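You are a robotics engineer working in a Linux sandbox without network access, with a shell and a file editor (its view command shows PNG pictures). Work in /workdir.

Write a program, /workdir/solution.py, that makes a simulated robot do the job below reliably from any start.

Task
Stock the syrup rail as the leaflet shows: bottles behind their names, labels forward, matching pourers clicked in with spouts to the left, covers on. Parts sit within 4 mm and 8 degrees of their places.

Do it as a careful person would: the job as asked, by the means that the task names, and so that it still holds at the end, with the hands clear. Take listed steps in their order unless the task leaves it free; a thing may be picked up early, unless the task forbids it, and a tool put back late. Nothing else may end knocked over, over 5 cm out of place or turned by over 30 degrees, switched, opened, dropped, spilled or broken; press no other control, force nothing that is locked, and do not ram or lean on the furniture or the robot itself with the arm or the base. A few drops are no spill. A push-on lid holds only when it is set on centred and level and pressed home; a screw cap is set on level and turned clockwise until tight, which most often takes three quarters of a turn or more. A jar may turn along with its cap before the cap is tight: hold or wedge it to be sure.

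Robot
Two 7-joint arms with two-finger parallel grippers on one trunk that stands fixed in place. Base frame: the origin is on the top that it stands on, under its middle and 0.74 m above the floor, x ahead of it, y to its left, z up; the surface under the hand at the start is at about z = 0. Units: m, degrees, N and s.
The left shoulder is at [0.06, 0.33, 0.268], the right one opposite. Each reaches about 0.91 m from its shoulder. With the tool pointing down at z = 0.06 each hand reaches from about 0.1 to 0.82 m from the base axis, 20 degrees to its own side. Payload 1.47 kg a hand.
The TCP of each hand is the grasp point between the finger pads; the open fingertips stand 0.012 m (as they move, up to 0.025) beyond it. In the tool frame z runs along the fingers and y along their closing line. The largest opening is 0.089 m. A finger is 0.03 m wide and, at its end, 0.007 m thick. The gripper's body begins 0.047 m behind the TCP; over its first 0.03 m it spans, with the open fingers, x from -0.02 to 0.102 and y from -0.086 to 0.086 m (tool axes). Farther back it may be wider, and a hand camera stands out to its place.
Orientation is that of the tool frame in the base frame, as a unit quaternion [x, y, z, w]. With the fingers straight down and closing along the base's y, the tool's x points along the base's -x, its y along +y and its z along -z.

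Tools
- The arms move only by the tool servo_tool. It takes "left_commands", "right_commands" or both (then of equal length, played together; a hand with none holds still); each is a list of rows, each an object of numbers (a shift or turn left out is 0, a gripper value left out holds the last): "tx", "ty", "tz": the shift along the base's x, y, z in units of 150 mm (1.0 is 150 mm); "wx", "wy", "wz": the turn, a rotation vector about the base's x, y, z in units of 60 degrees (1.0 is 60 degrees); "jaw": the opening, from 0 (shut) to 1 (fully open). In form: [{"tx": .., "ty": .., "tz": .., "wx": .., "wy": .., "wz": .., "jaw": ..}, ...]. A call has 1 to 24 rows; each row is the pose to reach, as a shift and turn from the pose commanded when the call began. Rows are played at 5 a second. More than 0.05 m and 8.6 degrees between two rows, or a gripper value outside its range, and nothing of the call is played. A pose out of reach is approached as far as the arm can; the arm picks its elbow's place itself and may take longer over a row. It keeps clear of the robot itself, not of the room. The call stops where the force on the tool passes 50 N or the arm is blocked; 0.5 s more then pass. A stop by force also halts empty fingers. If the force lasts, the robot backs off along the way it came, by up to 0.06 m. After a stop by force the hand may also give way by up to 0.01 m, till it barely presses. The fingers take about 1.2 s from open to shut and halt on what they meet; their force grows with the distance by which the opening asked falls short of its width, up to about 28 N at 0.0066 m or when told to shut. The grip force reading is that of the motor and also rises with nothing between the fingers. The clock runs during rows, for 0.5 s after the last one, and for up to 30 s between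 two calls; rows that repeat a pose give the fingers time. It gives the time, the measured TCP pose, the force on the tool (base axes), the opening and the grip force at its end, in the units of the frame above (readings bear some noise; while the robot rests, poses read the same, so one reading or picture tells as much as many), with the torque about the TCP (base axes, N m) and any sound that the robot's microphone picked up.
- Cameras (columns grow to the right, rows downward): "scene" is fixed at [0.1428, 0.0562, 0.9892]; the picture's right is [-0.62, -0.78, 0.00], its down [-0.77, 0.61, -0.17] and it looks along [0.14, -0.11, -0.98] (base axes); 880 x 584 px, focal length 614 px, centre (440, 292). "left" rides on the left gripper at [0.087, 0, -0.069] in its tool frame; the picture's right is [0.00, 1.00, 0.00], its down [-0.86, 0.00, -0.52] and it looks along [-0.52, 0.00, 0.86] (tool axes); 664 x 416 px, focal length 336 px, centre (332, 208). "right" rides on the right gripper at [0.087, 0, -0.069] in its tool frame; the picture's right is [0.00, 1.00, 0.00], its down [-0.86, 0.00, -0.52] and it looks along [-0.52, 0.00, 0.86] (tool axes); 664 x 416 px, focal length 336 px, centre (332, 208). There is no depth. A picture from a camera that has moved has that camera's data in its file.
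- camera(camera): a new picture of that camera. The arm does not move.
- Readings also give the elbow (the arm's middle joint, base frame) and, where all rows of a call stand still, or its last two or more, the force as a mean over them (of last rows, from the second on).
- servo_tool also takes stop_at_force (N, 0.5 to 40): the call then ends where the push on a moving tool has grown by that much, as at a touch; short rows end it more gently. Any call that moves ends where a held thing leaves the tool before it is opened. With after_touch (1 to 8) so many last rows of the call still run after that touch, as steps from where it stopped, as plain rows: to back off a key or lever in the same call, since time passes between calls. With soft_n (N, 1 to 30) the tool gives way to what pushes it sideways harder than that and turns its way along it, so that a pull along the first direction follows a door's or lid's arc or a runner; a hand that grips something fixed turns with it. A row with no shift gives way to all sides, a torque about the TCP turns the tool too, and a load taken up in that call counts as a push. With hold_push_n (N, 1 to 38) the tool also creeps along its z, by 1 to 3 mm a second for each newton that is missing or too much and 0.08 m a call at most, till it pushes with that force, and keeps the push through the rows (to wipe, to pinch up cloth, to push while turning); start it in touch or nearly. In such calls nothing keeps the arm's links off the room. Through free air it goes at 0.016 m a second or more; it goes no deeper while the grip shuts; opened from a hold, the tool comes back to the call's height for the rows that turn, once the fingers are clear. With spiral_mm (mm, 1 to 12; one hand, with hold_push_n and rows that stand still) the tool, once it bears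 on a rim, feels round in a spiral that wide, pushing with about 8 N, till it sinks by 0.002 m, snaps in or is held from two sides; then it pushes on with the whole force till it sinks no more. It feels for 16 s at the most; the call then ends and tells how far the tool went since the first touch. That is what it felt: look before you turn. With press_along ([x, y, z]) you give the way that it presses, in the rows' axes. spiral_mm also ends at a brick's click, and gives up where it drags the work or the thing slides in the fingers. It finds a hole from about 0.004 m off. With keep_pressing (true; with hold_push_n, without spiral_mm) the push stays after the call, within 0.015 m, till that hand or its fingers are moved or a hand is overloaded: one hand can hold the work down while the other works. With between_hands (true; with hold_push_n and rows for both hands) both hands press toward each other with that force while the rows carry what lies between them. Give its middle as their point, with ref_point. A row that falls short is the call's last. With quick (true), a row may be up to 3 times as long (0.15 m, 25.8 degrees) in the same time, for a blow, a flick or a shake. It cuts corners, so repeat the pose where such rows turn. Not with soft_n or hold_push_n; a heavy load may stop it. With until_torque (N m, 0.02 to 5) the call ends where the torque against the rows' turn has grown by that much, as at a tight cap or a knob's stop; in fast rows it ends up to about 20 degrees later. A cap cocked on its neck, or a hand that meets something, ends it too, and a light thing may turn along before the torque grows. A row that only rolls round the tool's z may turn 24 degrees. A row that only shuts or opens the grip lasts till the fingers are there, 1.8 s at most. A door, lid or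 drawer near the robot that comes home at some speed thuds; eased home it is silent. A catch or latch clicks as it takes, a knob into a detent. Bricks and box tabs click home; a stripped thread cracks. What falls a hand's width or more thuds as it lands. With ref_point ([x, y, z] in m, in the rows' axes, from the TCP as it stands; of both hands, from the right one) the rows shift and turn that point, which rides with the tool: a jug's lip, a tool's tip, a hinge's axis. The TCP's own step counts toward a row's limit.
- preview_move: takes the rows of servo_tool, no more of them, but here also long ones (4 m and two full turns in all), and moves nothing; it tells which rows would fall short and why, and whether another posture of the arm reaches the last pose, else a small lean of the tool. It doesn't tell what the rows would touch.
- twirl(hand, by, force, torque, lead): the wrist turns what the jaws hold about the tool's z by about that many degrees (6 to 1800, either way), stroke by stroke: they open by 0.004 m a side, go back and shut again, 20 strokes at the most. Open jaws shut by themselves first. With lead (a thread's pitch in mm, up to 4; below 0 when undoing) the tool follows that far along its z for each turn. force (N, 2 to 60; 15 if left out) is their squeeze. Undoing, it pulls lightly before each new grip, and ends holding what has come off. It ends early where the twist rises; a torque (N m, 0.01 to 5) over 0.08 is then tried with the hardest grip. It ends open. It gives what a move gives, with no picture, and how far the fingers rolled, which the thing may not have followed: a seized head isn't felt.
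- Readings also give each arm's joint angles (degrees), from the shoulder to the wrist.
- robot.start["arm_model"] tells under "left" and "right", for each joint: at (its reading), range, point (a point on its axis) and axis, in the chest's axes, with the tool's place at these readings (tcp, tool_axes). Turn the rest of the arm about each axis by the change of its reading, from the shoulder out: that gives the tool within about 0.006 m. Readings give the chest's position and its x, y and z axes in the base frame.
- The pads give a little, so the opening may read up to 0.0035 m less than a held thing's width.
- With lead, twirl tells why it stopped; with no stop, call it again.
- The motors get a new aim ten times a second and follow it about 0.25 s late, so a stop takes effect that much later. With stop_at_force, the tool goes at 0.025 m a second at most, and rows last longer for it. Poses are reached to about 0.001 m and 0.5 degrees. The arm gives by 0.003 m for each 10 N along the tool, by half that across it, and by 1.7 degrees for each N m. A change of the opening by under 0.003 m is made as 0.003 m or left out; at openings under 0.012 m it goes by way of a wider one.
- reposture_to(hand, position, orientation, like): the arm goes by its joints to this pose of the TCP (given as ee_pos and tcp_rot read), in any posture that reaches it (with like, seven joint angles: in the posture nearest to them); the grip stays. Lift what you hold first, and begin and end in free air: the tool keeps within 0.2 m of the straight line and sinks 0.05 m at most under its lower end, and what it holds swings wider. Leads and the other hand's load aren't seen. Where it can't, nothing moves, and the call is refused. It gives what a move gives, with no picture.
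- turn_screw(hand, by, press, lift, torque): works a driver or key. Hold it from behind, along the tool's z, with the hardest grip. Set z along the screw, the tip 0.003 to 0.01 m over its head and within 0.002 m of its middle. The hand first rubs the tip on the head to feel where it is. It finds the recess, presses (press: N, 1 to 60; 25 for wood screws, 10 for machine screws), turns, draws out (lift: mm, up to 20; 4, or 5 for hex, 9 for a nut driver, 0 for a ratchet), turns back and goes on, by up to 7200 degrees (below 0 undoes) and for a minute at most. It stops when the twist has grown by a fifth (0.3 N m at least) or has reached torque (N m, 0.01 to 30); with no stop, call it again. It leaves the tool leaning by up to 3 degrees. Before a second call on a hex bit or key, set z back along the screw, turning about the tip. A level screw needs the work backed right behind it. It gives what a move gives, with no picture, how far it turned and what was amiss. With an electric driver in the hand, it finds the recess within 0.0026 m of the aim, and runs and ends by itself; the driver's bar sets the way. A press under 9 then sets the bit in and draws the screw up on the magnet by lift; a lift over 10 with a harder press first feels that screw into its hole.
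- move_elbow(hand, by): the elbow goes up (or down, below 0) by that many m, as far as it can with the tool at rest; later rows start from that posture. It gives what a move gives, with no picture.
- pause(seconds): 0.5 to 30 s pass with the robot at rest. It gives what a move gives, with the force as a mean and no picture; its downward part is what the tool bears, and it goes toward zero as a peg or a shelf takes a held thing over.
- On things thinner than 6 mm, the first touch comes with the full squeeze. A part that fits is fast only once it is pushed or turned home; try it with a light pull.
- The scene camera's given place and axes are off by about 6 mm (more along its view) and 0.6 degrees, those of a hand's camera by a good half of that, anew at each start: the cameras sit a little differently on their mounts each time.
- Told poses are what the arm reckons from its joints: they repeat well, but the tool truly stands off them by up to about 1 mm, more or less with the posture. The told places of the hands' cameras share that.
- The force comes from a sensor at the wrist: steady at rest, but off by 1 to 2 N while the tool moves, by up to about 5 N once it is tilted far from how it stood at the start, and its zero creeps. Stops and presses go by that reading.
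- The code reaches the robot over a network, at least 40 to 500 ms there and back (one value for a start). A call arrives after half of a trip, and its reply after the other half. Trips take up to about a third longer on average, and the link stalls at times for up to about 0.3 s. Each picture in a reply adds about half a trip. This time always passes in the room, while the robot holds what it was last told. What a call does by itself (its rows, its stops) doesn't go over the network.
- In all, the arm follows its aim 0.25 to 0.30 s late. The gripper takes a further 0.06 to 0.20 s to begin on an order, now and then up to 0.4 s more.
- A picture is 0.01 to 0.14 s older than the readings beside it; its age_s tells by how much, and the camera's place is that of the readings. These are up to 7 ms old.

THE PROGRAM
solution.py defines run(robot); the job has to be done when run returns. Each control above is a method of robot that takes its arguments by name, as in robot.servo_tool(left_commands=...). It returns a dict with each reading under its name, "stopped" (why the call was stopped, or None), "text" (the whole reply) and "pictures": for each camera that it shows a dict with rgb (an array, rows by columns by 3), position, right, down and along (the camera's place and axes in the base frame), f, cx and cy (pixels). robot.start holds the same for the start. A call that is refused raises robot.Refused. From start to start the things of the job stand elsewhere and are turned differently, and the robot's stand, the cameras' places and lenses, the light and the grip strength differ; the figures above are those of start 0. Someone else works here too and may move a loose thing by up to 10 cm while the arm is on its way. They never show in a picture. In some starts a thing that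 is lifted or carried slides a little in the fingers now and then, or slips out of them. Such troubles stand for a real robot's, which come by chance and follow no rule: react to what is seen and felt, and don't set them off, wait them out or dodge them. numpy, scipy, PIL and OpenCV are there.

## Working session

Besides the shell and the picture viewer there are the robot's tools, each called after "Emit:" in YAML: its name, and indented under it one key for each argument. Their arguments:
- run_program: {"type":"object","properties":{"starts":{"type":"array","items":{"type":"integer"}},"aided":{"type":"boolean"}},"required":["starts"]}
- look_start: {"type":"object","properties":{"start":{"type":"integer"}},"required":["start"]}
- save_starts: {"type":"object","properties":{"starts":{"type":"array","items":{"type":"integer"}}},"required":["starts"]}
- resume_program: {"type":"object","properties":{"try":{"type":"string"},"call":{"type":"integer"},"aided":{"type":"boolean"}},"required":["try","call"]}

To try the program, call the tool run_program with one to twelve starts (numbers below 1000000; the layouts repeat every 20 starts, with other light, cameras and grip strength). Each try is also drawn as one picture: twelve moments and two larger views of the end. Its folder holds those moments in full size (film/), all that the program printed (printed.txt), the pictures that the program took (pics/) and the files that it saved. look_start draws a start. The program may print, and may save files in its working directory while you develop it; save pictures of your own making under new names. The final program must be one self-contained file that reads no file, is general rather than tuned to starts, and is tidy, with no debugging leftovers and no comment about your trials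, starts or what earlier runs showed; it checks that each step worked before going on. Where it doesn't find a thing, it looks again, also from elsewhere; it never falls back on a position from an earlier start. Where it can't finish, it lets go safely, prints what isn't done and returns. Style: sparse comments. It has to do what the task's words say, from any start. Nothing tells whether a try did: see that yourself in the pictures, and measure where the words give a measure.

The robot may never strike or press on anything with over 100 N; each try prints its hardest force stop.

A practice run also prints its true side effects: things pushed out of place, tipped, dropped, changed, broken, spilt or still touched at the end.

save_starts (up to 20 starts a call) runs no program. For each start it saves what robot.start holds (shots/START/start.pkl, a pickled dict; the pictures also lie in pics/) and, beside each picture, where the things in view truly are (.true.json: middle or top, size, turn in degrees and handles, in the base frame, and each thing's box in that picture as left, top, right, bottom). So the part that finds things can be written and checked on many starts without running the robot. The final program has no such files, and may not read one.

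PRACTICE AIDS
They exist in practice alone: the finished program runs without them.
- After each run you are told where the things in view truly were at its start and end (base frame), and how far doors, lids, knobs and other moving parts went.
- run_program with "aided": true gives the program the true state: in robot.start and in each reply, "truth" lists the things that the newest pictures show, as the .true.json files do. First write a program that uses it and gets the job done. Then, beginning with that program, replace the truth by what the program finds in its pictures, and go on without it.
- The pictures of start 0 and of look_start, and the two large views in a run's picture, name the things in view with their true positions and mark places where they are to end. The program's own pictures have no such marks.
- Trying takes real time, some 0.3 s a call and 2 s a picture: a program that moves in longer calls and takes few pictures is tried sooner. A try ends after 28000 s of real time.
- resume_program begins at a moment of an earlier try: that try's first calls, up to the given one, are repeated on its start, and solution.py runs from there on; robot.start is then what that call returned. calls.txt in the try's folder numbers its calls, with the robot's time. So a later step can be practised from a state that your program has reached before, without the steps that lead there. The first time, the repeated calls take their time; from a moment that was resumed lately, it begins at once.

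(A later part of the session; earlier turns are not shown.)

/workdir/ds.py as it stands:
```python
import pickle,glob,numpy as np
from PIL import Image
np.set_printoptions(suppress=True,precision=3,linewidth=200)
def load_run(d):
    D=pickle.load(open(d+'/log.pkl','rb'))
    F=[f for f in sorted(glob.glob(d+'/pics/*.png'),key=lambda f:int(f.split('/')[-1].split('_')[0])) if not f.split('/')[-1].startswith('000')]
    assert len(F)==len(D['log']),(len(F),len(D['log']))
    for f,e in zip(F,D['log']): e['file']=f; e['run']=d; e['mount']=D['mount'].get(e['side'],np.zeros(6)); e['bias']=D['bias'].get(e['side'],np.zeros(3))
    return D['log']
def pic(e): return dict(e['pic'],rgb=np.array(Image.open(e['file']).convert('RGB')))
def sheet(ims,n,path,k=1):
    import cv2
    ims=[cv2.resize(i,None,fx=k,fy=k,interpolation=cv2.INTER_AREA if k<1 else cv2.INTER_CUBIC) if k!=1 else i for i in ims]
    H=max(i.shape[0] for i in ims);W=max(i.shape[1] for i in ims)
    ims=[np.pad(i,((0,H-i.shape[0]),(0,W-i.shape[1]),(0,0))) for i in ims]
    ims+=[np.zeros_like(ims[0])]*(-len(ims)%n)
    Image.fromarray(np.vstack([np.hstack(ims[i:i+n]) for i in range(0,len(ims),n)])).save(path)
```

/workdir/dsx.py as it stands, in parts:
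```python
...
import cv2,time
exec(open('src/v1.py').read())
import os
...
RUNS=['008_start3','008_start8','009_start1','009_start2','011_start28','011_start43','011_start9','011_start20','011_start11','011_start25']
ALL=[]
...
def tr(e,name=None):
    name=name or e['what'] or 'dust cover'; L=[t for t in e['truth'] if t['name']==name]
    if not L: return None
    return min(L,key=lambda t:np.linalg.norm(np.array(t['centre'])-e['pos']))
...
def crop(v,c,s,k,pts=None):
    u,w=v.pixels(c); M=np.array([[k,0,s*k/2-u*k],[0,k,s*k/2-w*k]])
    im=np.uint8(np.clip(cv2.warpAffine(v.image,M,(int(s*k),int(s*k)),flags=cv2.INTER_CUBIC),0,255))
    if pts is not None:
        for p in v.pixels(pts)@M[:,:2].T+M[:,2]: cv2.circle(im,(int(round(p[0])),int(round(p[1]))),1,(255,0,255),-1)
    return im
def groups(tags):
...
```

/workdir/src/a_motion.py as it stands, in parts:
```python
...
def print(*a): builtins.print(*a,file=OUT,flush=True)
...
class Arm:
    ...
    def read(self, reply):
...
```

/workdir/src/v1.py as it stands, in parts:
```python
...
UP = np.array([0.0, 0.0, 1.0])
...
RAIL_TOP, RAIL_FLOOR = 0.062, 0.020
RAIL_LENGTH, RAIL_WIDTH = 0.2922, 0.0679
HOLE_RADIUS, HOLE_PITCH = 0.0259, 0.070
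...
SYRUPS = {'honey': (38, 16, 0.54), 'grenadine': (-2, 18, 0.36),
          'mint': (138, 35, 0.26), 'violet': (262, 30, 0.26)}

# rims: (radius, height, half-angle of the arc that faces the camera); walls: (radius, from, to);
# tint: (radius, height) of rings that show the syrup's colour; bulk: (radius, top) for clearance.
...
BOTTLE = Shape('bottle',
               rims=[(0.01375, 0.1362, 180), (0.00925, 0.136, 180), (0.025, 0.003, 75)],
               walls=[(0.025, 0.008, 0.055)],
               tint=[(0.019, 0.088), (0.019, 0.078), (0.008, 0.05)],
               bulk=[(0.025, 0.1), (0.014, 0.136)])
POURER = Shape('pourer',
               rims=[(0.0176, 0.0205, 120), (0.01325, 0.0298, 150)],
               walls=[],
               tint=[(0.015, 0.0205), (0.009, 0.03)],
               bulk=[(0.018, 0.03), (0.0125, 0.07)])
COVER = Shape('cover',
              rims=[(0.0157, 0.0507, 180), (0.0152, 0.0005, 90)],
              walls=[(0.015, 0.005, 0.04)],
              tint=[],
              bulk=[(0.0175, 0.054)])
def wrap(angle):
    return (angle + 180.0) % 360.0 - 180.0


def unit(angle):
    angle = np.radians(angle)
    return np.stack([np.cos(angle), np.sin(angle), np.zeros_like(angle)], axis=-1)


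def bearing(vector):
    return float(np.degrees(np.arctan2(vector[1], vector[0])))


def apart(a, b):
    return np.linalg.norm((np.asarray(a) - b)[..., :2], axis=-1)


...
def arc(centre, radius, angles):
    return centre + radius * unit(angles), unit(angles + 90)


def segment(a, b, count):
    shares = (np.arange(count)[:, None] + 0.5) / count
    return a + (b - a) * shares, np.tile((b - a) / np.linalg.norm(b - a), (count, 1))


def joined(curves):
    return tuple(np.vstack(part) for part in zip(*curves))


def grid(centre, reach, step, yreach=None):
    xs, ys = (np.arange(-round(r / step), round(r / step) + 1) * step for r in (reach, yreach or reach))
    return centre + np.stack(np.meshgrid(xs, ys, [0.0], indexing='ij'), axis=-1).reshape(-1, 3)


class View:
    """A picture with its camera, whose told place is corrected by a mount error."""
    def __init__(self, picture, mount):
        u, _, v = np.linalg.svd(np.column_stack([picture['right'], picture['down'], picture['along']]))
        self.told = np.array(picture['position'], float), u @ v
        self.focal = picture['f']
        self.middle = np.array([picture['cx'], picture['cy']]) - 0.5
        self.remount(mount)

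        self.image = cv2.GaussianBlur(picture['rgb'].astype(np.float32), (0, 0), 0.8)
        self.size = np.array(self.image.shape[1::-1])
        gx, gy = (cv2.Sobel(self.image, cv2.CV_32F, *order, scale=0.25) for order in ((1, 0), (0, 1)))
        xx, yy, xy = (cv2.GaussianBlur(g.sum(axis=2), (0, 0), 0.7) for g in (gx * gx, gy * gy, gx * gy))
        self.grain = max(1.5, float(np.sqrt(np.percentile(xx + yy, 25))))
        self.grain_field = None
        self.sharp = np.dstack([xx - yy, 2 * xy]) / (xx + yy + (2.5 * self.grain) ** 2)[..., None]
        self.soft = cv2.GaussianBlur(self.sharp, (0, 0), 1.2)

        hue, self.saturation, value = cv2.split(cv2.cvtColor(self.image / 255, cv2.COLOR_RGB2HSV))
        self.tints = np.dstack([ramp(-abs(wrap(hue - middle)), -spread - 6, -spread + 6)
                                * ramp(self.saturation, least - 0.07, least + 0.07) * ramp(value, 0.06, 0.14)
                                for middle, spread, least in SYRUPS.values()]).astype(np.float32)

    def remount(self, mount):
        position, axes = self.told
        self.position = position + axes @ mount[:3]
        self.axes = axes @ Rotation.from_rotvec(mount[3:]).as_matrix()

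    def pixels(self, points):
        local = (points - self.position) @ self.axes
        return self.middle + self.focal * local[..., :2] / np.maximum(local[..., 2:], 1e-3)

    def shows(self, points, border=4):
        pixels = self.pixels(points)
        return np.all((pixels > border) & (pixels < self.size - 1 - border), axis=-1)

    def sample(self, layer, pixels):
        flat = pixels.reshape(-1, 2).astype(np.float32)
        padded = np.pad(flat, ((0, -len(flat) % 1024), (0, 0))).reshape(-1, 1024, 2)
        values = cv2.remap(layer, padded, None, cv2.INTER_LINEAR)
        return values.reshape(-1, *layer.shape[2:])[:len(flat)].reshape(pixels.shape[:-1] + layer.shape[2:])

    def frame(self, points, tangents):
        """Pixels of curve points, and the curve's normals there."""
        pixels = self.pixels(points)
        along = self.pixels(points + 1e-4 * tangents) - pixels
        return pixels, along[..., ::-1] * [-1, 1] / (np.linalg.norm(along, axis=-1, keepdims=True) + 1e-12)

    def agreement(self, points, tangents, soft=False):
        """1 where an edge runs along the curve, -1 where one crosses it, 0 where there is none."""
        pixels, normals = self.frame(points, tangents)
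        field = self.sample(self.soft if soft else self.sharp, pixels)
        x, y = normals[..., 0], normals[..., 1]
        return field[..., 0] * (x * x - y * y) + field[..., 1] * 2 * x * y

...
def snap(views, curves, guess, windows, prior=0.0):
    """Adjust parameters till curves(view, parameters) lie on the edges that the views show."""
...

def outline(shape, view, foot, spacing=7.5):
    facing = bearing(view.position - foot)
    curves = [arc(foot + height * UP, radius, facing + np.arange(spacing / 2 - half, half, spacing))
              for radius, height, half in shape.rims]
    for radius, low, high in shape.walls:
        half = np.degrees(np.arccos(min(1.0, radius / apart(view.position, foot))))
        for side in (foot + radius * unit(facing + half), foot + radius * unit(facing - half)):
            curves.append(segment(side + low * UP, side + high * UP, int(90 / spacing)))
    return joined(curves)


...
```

View /workdir/v/a.png

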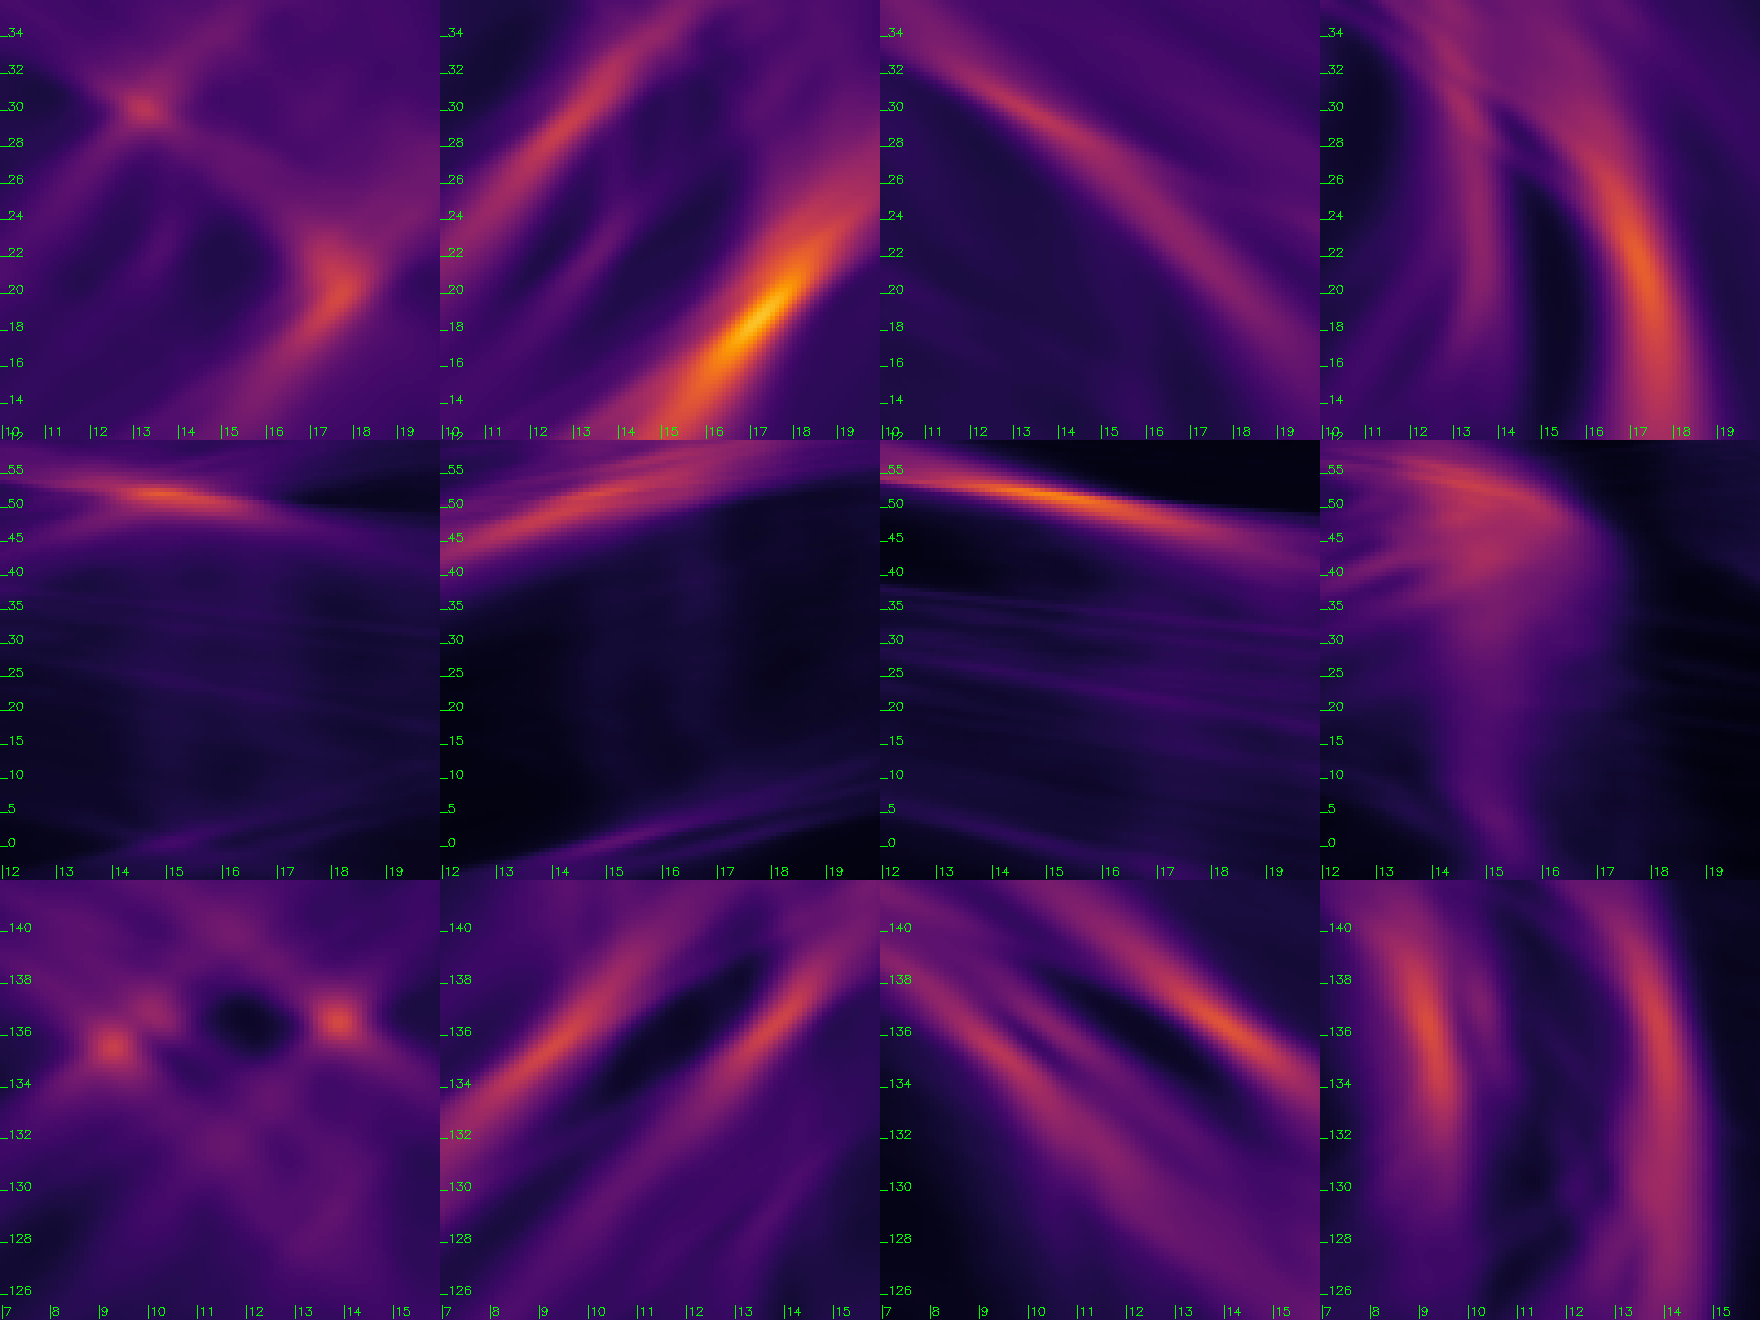

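```bash
cd /workdir; python3 - <<'E'
s=open('src/v1.py').read()
s=s.replace("""# rims: (radius, height, half-angle of the arc that faces the camera); walls: (radius, from, to);""","""# rims: (radius, height, angles from and to, either side of the camera); walls: (radius, from, to);""")
s=s.replace("rims=[(0.01375, 0.1362, 180), (0.00925, 0.136, 180), (0.025, 0.003, 75)]","rims=[(0.0139, 0.1363, 0, 180), (0.0093, 0.1356, 0, 180), (0.025, 0.003, 0, 75)]")
s=s.replace("rims=[(0.0176, 0.0205, 120), (0.01325, 0.0298, 150)]","rims=[(0.0174, 0.0188, 0, 75), (0.0174, 0.0208, 75, 120), (0.0132, 0.0299, 0, 150)]")
s=s.replace("rims=[(0.0157, 0.0507, 180), (0.0152, 0.0005, 90)]","rims=[(0.0149, 0.0517, 0, 180), (0.0151, 0.0003, 0, 90)]")
s=s.replace("        self.grain_field = None\n","")
i=s.index("def outline(")
s=s[:i]+'''def outline(shape, view, feet, spacing=7.5):
    """Points and tangents of the edges that a shape shows to a view, for one foot or many."""
    feet = feet[..., None, :]
    toward = view.position - feet
    facing = np.degrees(np.arctan2(toward[..., 1], toward[..., 0]))
    points, tangents = [], []
    for side in (-1, 1):
        for radius, height, start, end in shape.rims:
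            angles = facing + side * np.arange(start + spacing / 2, end, spacing)
            points.append(feet + height * UP + radius * unit(angles))
            tangents.append(unit(angles + 90))
        for radius, low, high in shape.walls:
            grazing = np.degrees(np.arccos(radius / np.maximum(apart(view.position, feet), radius)))
            heights = np.linspace(low, high, int(90 / spacing))[:, None]
            points.append(feet + radius * unit(facing + side * grazing) + heights * UP)
            tangents.append(np.broadcast_to(UP, points[-1].shape))
    return np.concatenate(points, axis=-2), np.concatenate(tangents, axis=-2)


def likeness(views, shape, feet, rough=False):
    """How well the shape's outline fits at each foot: 1 at best, about 0 by chance."""
    return np.mean([view.agreement(*outline(shape, view, feet, 22.5 if rough else 7.5), soft=rough).mean(axis=-1)
                    for view in views], axis=0)


def tinted(views, shape, feet):
    """The share of each syrup's colour that the shape would show at each foot."""
    rings = np.vstack([height * UP + radius * unit(np.arange(0.0, 360, 45)) for radius, height in shape.tint])
    return np.mean([view.sample(view.tints, view.pixels(feet[..., None, :] + rings)).mean(axis=-2)
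                    for view in views], axis=0)


def peaks(places, scores, count, spacing):
    found, scores = [], scores.copy()
    while len(found) < count and scores.max() > 0:
        found.append(places[np.argmax(scores)])
        scores[apart(places, found[-1]) < spacing] = 0
    return found


def locate(views, shape, near, reach, depths=(0.0,), free_height=True):
    """The shape's foot within reach of a guess, and how well it fits there."""
    feet = np.vstack([grid(near + depth * UP, reach, 0.0014) for depth in depths])
    rough = likeness(views, shape, feet, rough=True)
    feet = np.vstack([grid(foot, 0.0012, 0.0006) for foot in feet[np.argsort(-rough)[:8]]])
    foot = feet[np.argmax(likeness(views, shape, feet))]
    foot = snap(views, lambda view, at: outline(shape, view, at), foot, (2.5, 1.5),
                prior=np.array([1, 1, 300 if free_height else 3e4]))
    return foot, float(likeness(views, shape, foot))


def search(view, shape, feet, syrup=None, count=3):
    """The likeliest places of a shape among many feet, as (fit, foot), the best first."""
    feet = feet[view.shows(feet + shape.bulk[0][1] * UP, 8)]
    if not len(feet):
        return []
    if syrup is None:
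        scores = np.concatenate([likeness([view], shape, part, rough=True)
                                 for part in np.array_split(feet, len(feet) // 4000 + 1)])
        reach = 0.003
    else:
        index = list(SYRUPS).index(syrup)
        scores = np.maximum(tinted([view], shape, feet)[:, index] - 0.35, 0)
        reach = 0.014
    found = []
    for guess in peaks(feet, scores, count, 0.022):
        foot, fit = locate([view], shape, guess, reach, free_height=False)
        if syrup is None or tinted([view], shape, foot)[index] > 0.35:
            found.append((fit, foot))
    found.sort(key=lambda entry: -entry[0])
    return [entry for i, entry in enumerate(found) if all(apart(entry[1], f[1]) > 0.025 for f in found[:i])]


class Rail:
    """The rail's top: its middle, and the bearing from its front toward its back."""

    def __init__(self, x, y, turn):
        self.middle, self.turn = np.array([x, y, RAIL_TOP]), turn
        self.back, self.left = unit(turn), unit(turn + 90)

    def hole(self, slot):
        """The top of a hole; slots count from the left."""
        return self.middle + (1.5 - slot) * HOLE_PITCH * self.left

    def curves(self, slots=range(4), spacing=7.5):
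        corners = [self.middle + a * RAIL_WIDTH / 2 * self.back + b * RAIL_LENGTH / 2 * self.left
                   for a, b in ((-1, -1), (1, -1), (1, 1), (-1, 1), (-1, -1))]
        sides = [segment(a, b, int(apart(a, b) * 1300 / spacing)) for a, b in zip(corners, corners[1:])]
        return joined(sides + [arc(self.hole(slot), HOLE_RADIUS, np.arange(0, 360, spacing)) for slot in slots])

    def fit(self, views, slots=range(4)):
        return float(np.mean([view.agreement(*self.curves(slots)).mean() for view in views]))


def find_rail(view, slots=range(4)):
    """The likeliest rail in a view, and how well it fits."""
    step = 0.002
    xs, ys = np.arange(0.05, 0.7, step), np.arange(-0.55, 0.45, step)
    plane = np.stack(np.meshgrid(xs, ys, [RAIL_TOP], indexing='ij'), axis=-1)[:, :, 0]
    straight, slanted = (view.agreement(plane, unit(angle), soft=True).astype(np.float32) for angle in (0.0, 45.0))
    best = (-np.inf,)
    for turn in np.arange(-40, 40.1, 2):
        points, tangents = Rail(0, 0, turn).curves(slots)
        rows, columns = (np.round(points[:, :2] / step).astype(int) + 80).T
        doubled = 2 * np.arctan2(tangents[:, 1], tangents[:, 0])
        scores = 0
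        for layer, weights in ((straight, np.cos(doubled)), (slanted, np.sin(doubled))):
            kernel = np.zeros((161, 161), np.float32)
            np.add.at(kernel, (rows, columns), weights)
            scores = scores + cv2.filter2D(layer, -1, kernel, borderType=cv2.BORDER_CONSTANT)
        i, j = np.unravel_index(np.argmax(scores), scores.shape)
        best = max(best, (scores[i, j], xs[i], ys[j], turn))
    rail = refit_rail([view], Rail(*best[1:]), slots, (5, 3, 2))
    return rail, rail.fit([view], slots)


def refit_rail(views, rail, slots, windows):
    def placed(value):
        return Rail(value[0], value[1], np.degrees(value[2]))

    guess = [*rail.middle[:2], np.radians(rail.turn)]
    return placed(snap(views, lambda view, value: placed(value).curves(slots), guess, windows, prior=1.0))


def calibrate(views, rail):
    """The camera's mount error and the rail's place, from views of the empty rail."""
    def curves(view, value):
        view.remount(value[:6])
        return Rail(value[6], value[7], np.degrees(value[8])).curves()

    guess = [0] * 6 + [*rail.middle[:2], np.radians(rail.turn)]
    value = snap(views, curves, guess, (14, 10, 6, 4, 2, 2), prior=10.0)
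    for view in views:
        view.remount(value[:6])
    return value[:6], Rail(value[6], value[7], np.degrees(value[8]))
'''
open('src/v1.py','w').write(s)
E
cat > t.py <<'E'
from dsx import *
for r in RUNS:
    E=[e for e in ALL if e['run'].endswith(r) and e['side']=='left']
    e=[e for e in E if e['tag']=='first'][0]; t0=time.time()
    v=View(pic(e),np.zeros(6)); rail,fit=find_rail(v); t1=time.time()
    T=tr(e,'syrup rail')['centre']
    V=[View(pic(c),np.zeros(6)) for c in E if c['tag']=='cal']
    m,r2=calibrate(V,rail)
    print(r,round(fit,2),(rail.middle-T)[:2]*1e3,round(rail.turn,2),'cal',round(r2.fit(V),2),(r2.middle-T)[:2]*1e3,round(r2.turn,2),(m-e['mount'])[:3]*1e3,np.degrees(m-e['mount'])[3:],round(t1-t0,1),round(time.time()-t1,1))
    v.remount(m); out=''
    t0=time.time()
    for S,z,names in ((BOTTLE,.012,['small %s bottle'%s for s in SYRUPS]),(POURER,.016,[c+' pourer' for c in ('yellow','red','green','purple')])):
        for s,n in zip(SYRUPS,names):
            F=search(v,S,grid(np.array([*r2.middle[:2],z])-[.04,0,0],.24,.004,.42),s); t=tr(e,n)
            out+=' | '+' '.join('%.2f:%.0f'%(f,apart(p,foot(e,t))*1e3 if t else -1) for f,p in F)
    t1=time.time()
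    F=search(v,COVER,grid(np.array([*r2.middle[:2],.012])-[.04,0,0],.24,.003,.42),None,8)
    C=[foot(e,t) for t in e['truth'] if t['name']=='dust cover']
    print('   ',out); print('    covers',' '.join('%.2f:%.0f'%(f,min(apart(p,c) for c in C)*1e3) for f,p in F),round(t1-t0,1),round(time.time()-t1,1))
E
python3 t.py
```

```text
Traceback (most recent call last):
  File "/workdir/t.py", line 4, in <module>
    e=[e for e in E if e['tag']=='first'][0]; t0=time.time()
      ~~~~~~~~~~~~~~~~~~~~~~~~~~~~~~~~~~~^^^
IndexError: list index out of range
```

```bash
cd /workdir; sed -i "s/E=\[e for e in ALL if e\['run'\].endswith(r) and e\['side'\]=='left'\]/E=[e for e in ALL if e['run'].endswith(r)]; sd=[e['side'] for e in E if e['tag']=='first'][0]; E=[e for e in E if e['side']==sd]/" t.py; python3 t.py
```

```text
008_start3 0.96 [3.582 0.214] 0.2 cal 0.9 [0.316 0.068] 0.66 [-0.93  -0.169 -0.068] [-0.037  0.346 -0.566] 1.4 0.9
     | 0.66:2 0.10:299 | 0.60:3 | 0.56:2 | 0.61:2 | 0.82:3 0.44:329 | 0.35:356 0.33:395 | 0.84:3 0.46:229 | 0.48:196 0.35:199
    covers 0.80:2 0.79:2 0.72:3 0.68:3 0.46:420 0.46:163 0.44:190 0.44:419 1.4 0.5
008_start8 0.97 [-1.845 -0.224] 0.19 cal 0.91 [-0.361  0.773] -1.03 [1.535 0.319 0.031] [ 0.06  -0.542  0.875] 1.4 0.7
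     | 0.70:3 0.09:300 | 0.70:4 | 0.62:4 | 0.65:3 | 0.84:5 0.44:322 | 0.86:5 0.34:390 | 0.84:4 0.48:219 | 0.47:192 0.44:193
    covers 0.85:4 0.85:4 0.76:5 0.72:5 0.49:429 0.48:168 0.47:426 0.45:228 1.2 0.5
009_start1 0.97 [ 0.947 -2.079] -0.15 cal 0.9 [ 0.555 -0.962] -1.55 [ 2.032 -0.107 -0.069] [-0.029 -0.779  1.313] 1.3 0.5
     | 0.73:4 0.08:295 | 0.70:5 0.11:355 | 0.63:6 | 0.67:5 | 0.80:8 0.43:312 | 0.83:8 0.40:350 0.35:383 | 0.85:7 0.39:205 | 0.41:186 0.38:191
    covers 0.85:6 0.82:5 0.78:8 0.76:7 0.56:221 0.55:168 0.49:191 0.45:169 1.2 0.6
009_start2 0.98 [ 7.024 -4.648] 0.08 cal 0.9 [-0.232  0.354] -1.08 [ 1.388 -0.304 -0.189] [-0.058 -0.56   0.915] 1.4 0.9
     | 0.70:4 0.12:311 | 0.55:6 | 0.59:4 | 0.64:4 | 0.77:4 0.50:333 | 0.39:358 0.35:394 | 0.40:202 0.33:216 | 0.78:5 0.41:190 0.38:193
    covers 0.90:5 0.89:5 0.78:6 0.77:7 0.53:428 0.51:424 0.48:278 0.45:150 1.2 0.5
011_start28 0.95 [4.274 1.241] 0.04 cal 0.91 [0.197 0.71 ] 0.47 [-0.375 -0.012 -0.109] [-0.012  0.201 -0.424] 1.4 1.0
     | 0.64:3 | 0.38:8 | 0.60:2 | 0.68:3 | 0.75:0 0.51:328 | 0.81:1 0.43:395 | 0.79:2 0.38:222 | 0.42:199 0.41:198
    covers 0.83:4 0.80:3 0.68:5 0.64:4 0.55:163 0.45:418 0.44:246 0.41:424 1.6 0.7
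011_start43 0.97 [ 6.085 -3.921] -0.26 cal 0.9 [ 0.216 -0.218] -0.17 [ 0.039  0.089 -0.036] [ 0.015 -0.058  0.152] 1.3 0.8
     | 0.69:1 0.13:305 | 0.67:1 | 0.57:1 | 0.67:1 | 0.82:1 0.46:326 | 0.84:1 0.36:359 0.33:393 | 0.84:1 0.39:225 | 0.79:1 0.36:204
    covers 0.85:1 0.85:1 0.75:1 0.74:2 0.52:165 0.51:419 0.47:421 0.46:274 1.2 0.5
011_start9 0.98 [1.349 2.51 ] 0.18 cal 0.9 [-0.235 -0.155] -0.35 [ 0.592 -0.103 -0.052] [-0.026 -0.196  0.294] 0.8 0.5
     | 0.70:1 | 0.53:2 | 0.63:1 | 0.66:1 | 0.81:1 0.42:326 | 0.84:1 0.43:386 | 0.46:223 0.40:199 0.36:243 | 0.47:195 0.42:198
    covers 0.87:2 0.86:2 0.77:2 0.72:2 0.51:426 0.49:422 0.48:166 0.43:239 0.8 0.4
011_start20 0.97 [0.91  2.563] 0.57 cal 0.9 [-0.319  0.519] 0.41 [-0.59   0.122  0.017] [ 0.027  0.214 -0.343] 0.8 0.4
     | 0.75:1 | 0.76:2 0.09:351 | 0.65:1 | 0.73:1 | 0.83:1 0.43:316 | 0.87:1 0.41:356 0.36:388 | 0.86:1 0.42:214 | 0.85:2 0.43:199 0.41:192
    covers 0.87:2 0.84:2 0.80:3 0.77:2 0.55:222 0.55:155 0.51:189 0.48:164 0.8 0.3
011_start11 0.95 [-1.457  6.111] 0.2 cal 0.91 [-0.626 -0.655] -0.21 [ 0.306 -0.045 -0.068] [-0.017 -0.106  0.175] 0.9 0.8
     | 0.67:1 0.11:305 | 0.57:1 | 0.60:1 | 0.64:1 | 0.79:1 0.43:326 | 0.42:394 0.38:357 | 0.49:190 0.41:223 | 0.48:191 0.40:196
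    covers 0.85:1 0.81:1 0.70:2 0.69:2 0.54:426 0.50:427 0.49:421 0.47:172 1.1 0.5
011_start25 0.97 [ 3.641 -0.154] 0.26 cal 0.9 [-0.02   0.777] -1.63 [ 2.098 -0.405 -0.092] [-0.098 -0.828  1.379] 1.0 0.5
     | 0.71:6 0.10:306 | 0.63:7 | 0.65:6 | 0.69:5 | 0.77:6 0.41:322 | 0.84:7 0.31:388 | 0.46:218 | 0.46:186 0.44:194
    covers 0.84:7 0.83:8 0.71:9 0.65:10 0.52:430 0.51:430 0.47:181 0.45:428 0.8 0.4
```

```bash
cd /workdir; cat > t.py <<'E'
from dsx import *
ims=[]
az=np.arange(-110,110.1,.75); zz=np.arange(.09,.03,-.0005)
G=groups(('b_rail',))
for g in G[::3][:12]:
    V=[view(e) for e in g]; t=tr(g[0]); f,s=locate(V,BOTTLE,foot(g[0],t),.003,free_height=False)
    for v in V:
        X=f+.0252*unit(t['yaw']-90+az)[None]+zz[:,None,None]*UP
        im=np.uint8(v.sample(v.image,v.pixels(X))); fa=wrap(bearing(v.position-f)-t['yaw']+90)
        im[:4,abs(az-fa)<1]=255; im[-4:,np.abs(wrap(az*18))<7]=255; im[::20,:5]=255
        ims.append(im)
sheet(ims,4,'v/a.png',1.6)
E
python3 t.py
```

```text
(no output)
```

View /workdir/v/a.png

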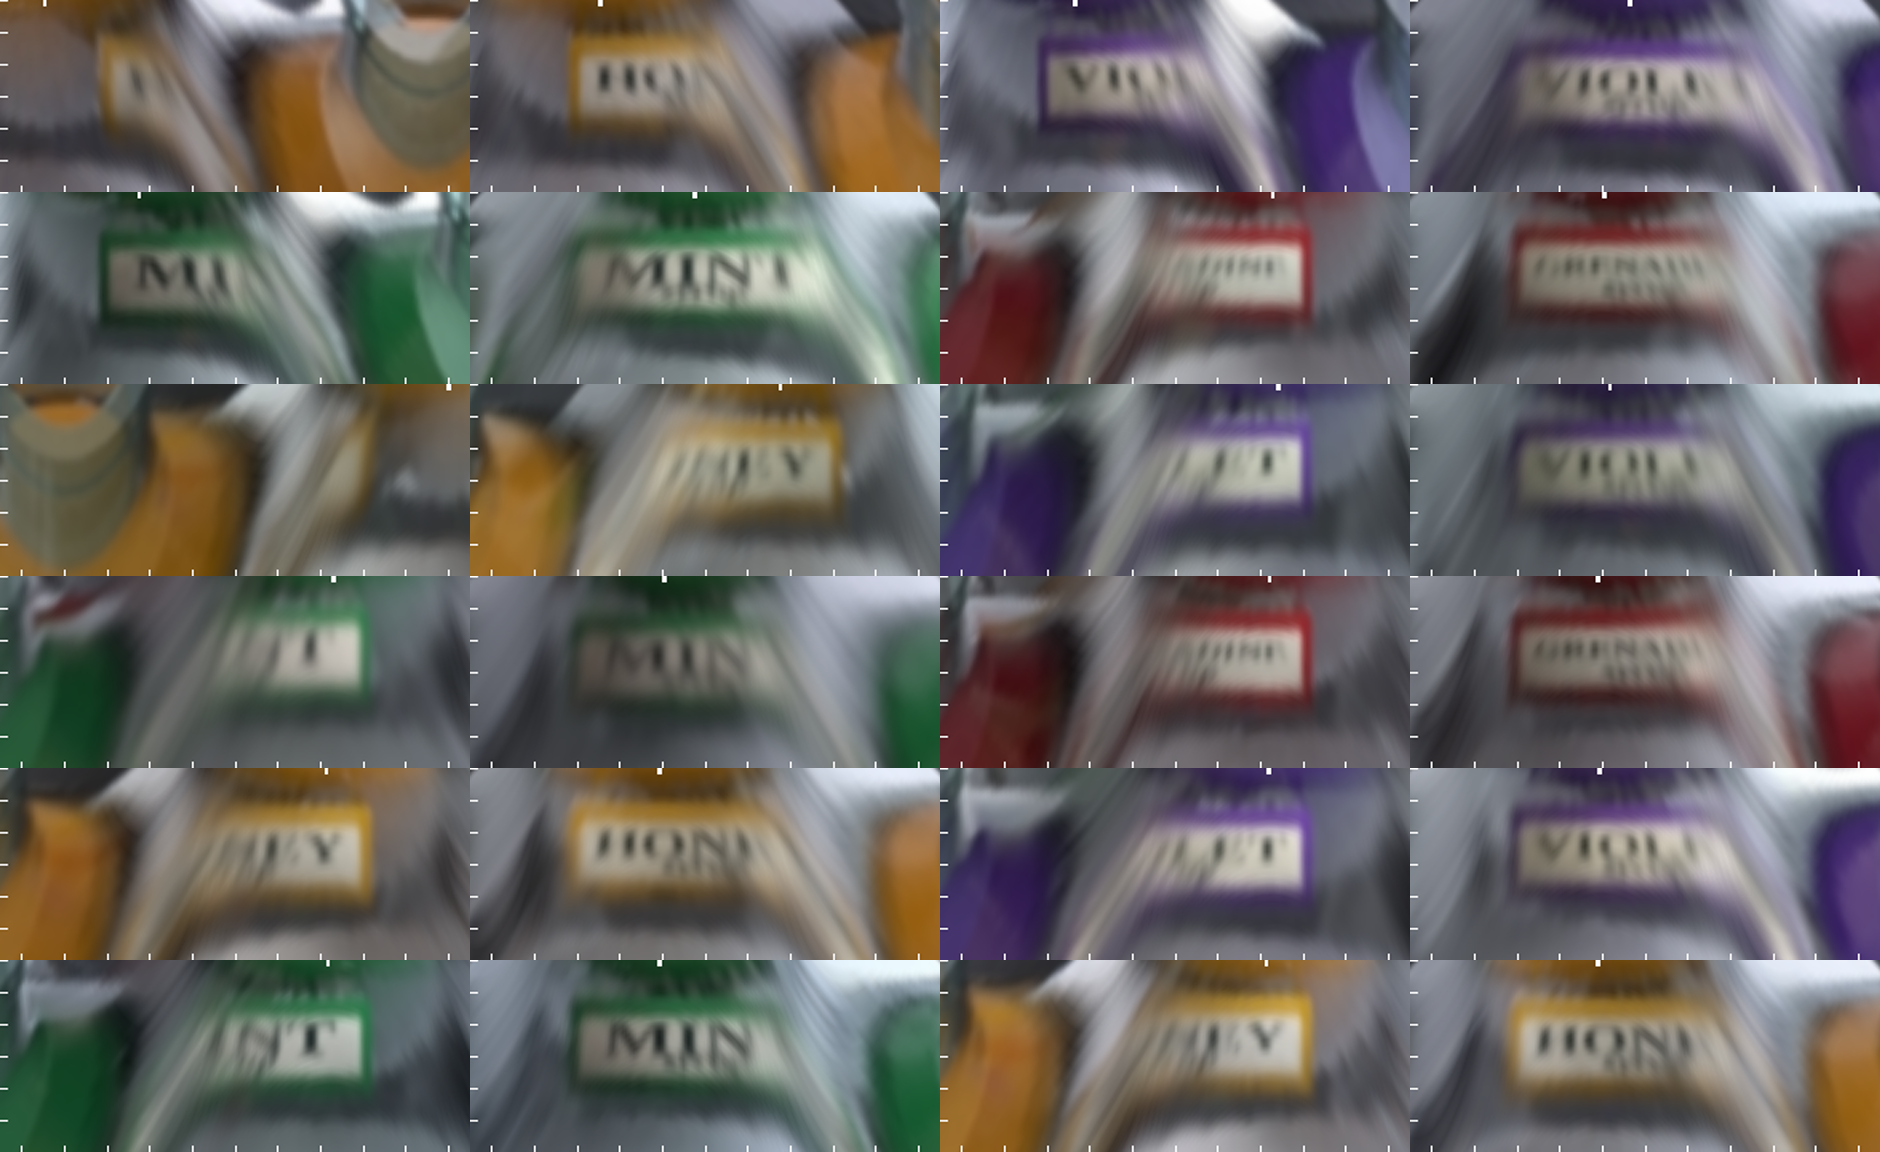

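```bash
cd /workdir; cat > t.py <<'E'
from dsx import *
D=[]
for g in groups(('p_hover','p_around'))+groups(('p_rail',)):
    T=[tr(e) for e in g]
    if not all(T) or np.ptp([t['centre'] for t in T],axis=0).max()>.002: continue
    V=[view(e) for e in g]; f,s=locate(V,POURER,foot(g[0],T[0]),.003,free_height=False)
    D+=[(v,f,T[0]['yaw']+180) for v in V]
print(len(D))
off=np.arange(-.002,.013,.0002); rr=np.arange(.0015,.0046,.0001)
for z in np.arange(.032,.071,.003):
    acc=0; slope=0 if z<.049 else .45
    for v,f,a in D:
        c=f+z*UP+off[:,None,None]*unit(a); t=UP+slope*unit(a); t/=np.linalg.norm(t)
        n=np.cross(t,v.position-c); n/=np.linalg.norm(n,axis=-1,keepdims=True)
        for sg in (-1,1):
            p,nn=v.frame(c+sg*rr[None,:,None]*n,t); s=np.linalg.norm(v.sample(v.image,p+.6*nn)-v.sample(v.image,p-.6*nn),axis=-1)
            acc=acc+s/(s.max()+5)*v.shows(c)
    i,j=np.unravel_index(acc.argmax(),acc.shape); print(round(z*1e3),'off',round(off[i]*1e3,1),'r',round(rr[j]*1e3,1),round(acc.max()/2/len(D),2))
# vent pin top and tip disc
for name,O,Z,R in (('pin',np.arange(-.0095,-.0065,.0002),np.arange(.034,.041,.0003),np.arange(.0008,.002,.0001)),('tip',np.arange(.008,.0115,.0002),np.arange(.065,.072,.0003),np.arange(.0018,.003,.0001))):
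    acc=0; an=np.arange(0,360,30.)
    for v,f,a in D:
        X=f+O[:,None,None,None,None]*unit(a)+Z[None,:,None,None,None]*UP+R[None,None,:,None,None]*unit(an)
        p,nn=v.frame(X,unit(an+90)); s=np.linalg.norm(v.sample(v.image,p+.6*nn)-v.sample(v.image,p-.6*nn),axis=-1).mean(-1)
        acc=acc+s/(s.max()+5)
    i,j,k=np.unravel_index(acc.argmax(),acc.shape); print(name,O[i],Z[j],R[k],acc.max()/len(D))
E
python3 t.py
```

```text
160
32 off 12.8 r 1.5 0.37
35 off 8.6 r 3.9 0.37
38 off 8.0 r 3.8 0.41
41 off 7.0 r 3.4 0.41
44 off 6.2 r 2.0 0.42
47 off 0.4 r 3.3 0.43
50 off 2.8 r 1.7 0.48
53 off 1.8 r 1.9 0.51
56 off 0.6 r 1.6 0.52
59 off 2.2 r 1.6 0.53
62 off 4.0 r 1.5 0.52
65 off 5.6 r 1.5 0.52
68 off 9.4 r 2.3 0.48
pin -0.007899999999999996 0.03760000000000002 0.0012000000000000001 0.8431209
tip 0.009400000000000004 0.06829999999999994 0.0022 0.6581403
```

```bash
cd /workdir; cat > t.py <<'E'
from dsx import *
D=[]
for g in groups(('p_hover','p_around'))+groups(('p_rail',)):
    T=[tr(e) for e in g]
    if not all(T) or np.ptp([t['centre'] for t in T],axis=0).max()>.002: continue
    V=[view(e) for e in g]; f,s=locate(V,POURER,foot(g[0],T[0]),.003,free_height=False)
    D+=[(v,f,T[0]['yaw']+180) for v in V]
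def tube(v,f,a,P):
    zb,zc,ob,r0,r1,r2=P
    pts=[(0,.033,r0),(0,zb,r1),(ob,zc,(r1+r2)/2),(.0094,.0683,r2)]
    X=[];T=[]
    for (o0,z0,q0),(o1,z1,q1) in zip(pts,pts[1:]):
        s=(np.arange(8)[:,None]+.5)/8; A=f+o0*unit(a)+z0*UP; B=f+o1*unit(a)+z1*UP; c=A+(B-A)*s; t=(B-A)/np.linalg.norm(B-A)
        n=np.cross(t,v.position-c); n/=np.linalg.norm(n,axis=-1,keepdims=True); r=q0+(q1-q0)*s
        X+=[c+r*n,c-r*n]; T+=[np.tile(t,(16,1))]
    return np.vstack(X),np.vstack(T)
from scipy.optimize import minimize
def cost(P):
    return -np.mean([v.agreement(*tube(v,f,a,P/1e3)).mean() for v,f,a in D])
r=minimize(cost,[48,58,4,3.5,3.2,2.4],method='Powell',options=dict(xtol=.02,maxfev=500)); print(r.x,r.fun)
sheet([crop(v,f+.045*UP,120,3,tube(v,f,a,r.x/1e3)[0]) for v,f,a in D[::11]],5,'v/a.png')
E
python3 t.py
```

```text
[52.272 57.281  2.749  4.233  2.325  1.987] -0.7824126255940019
```

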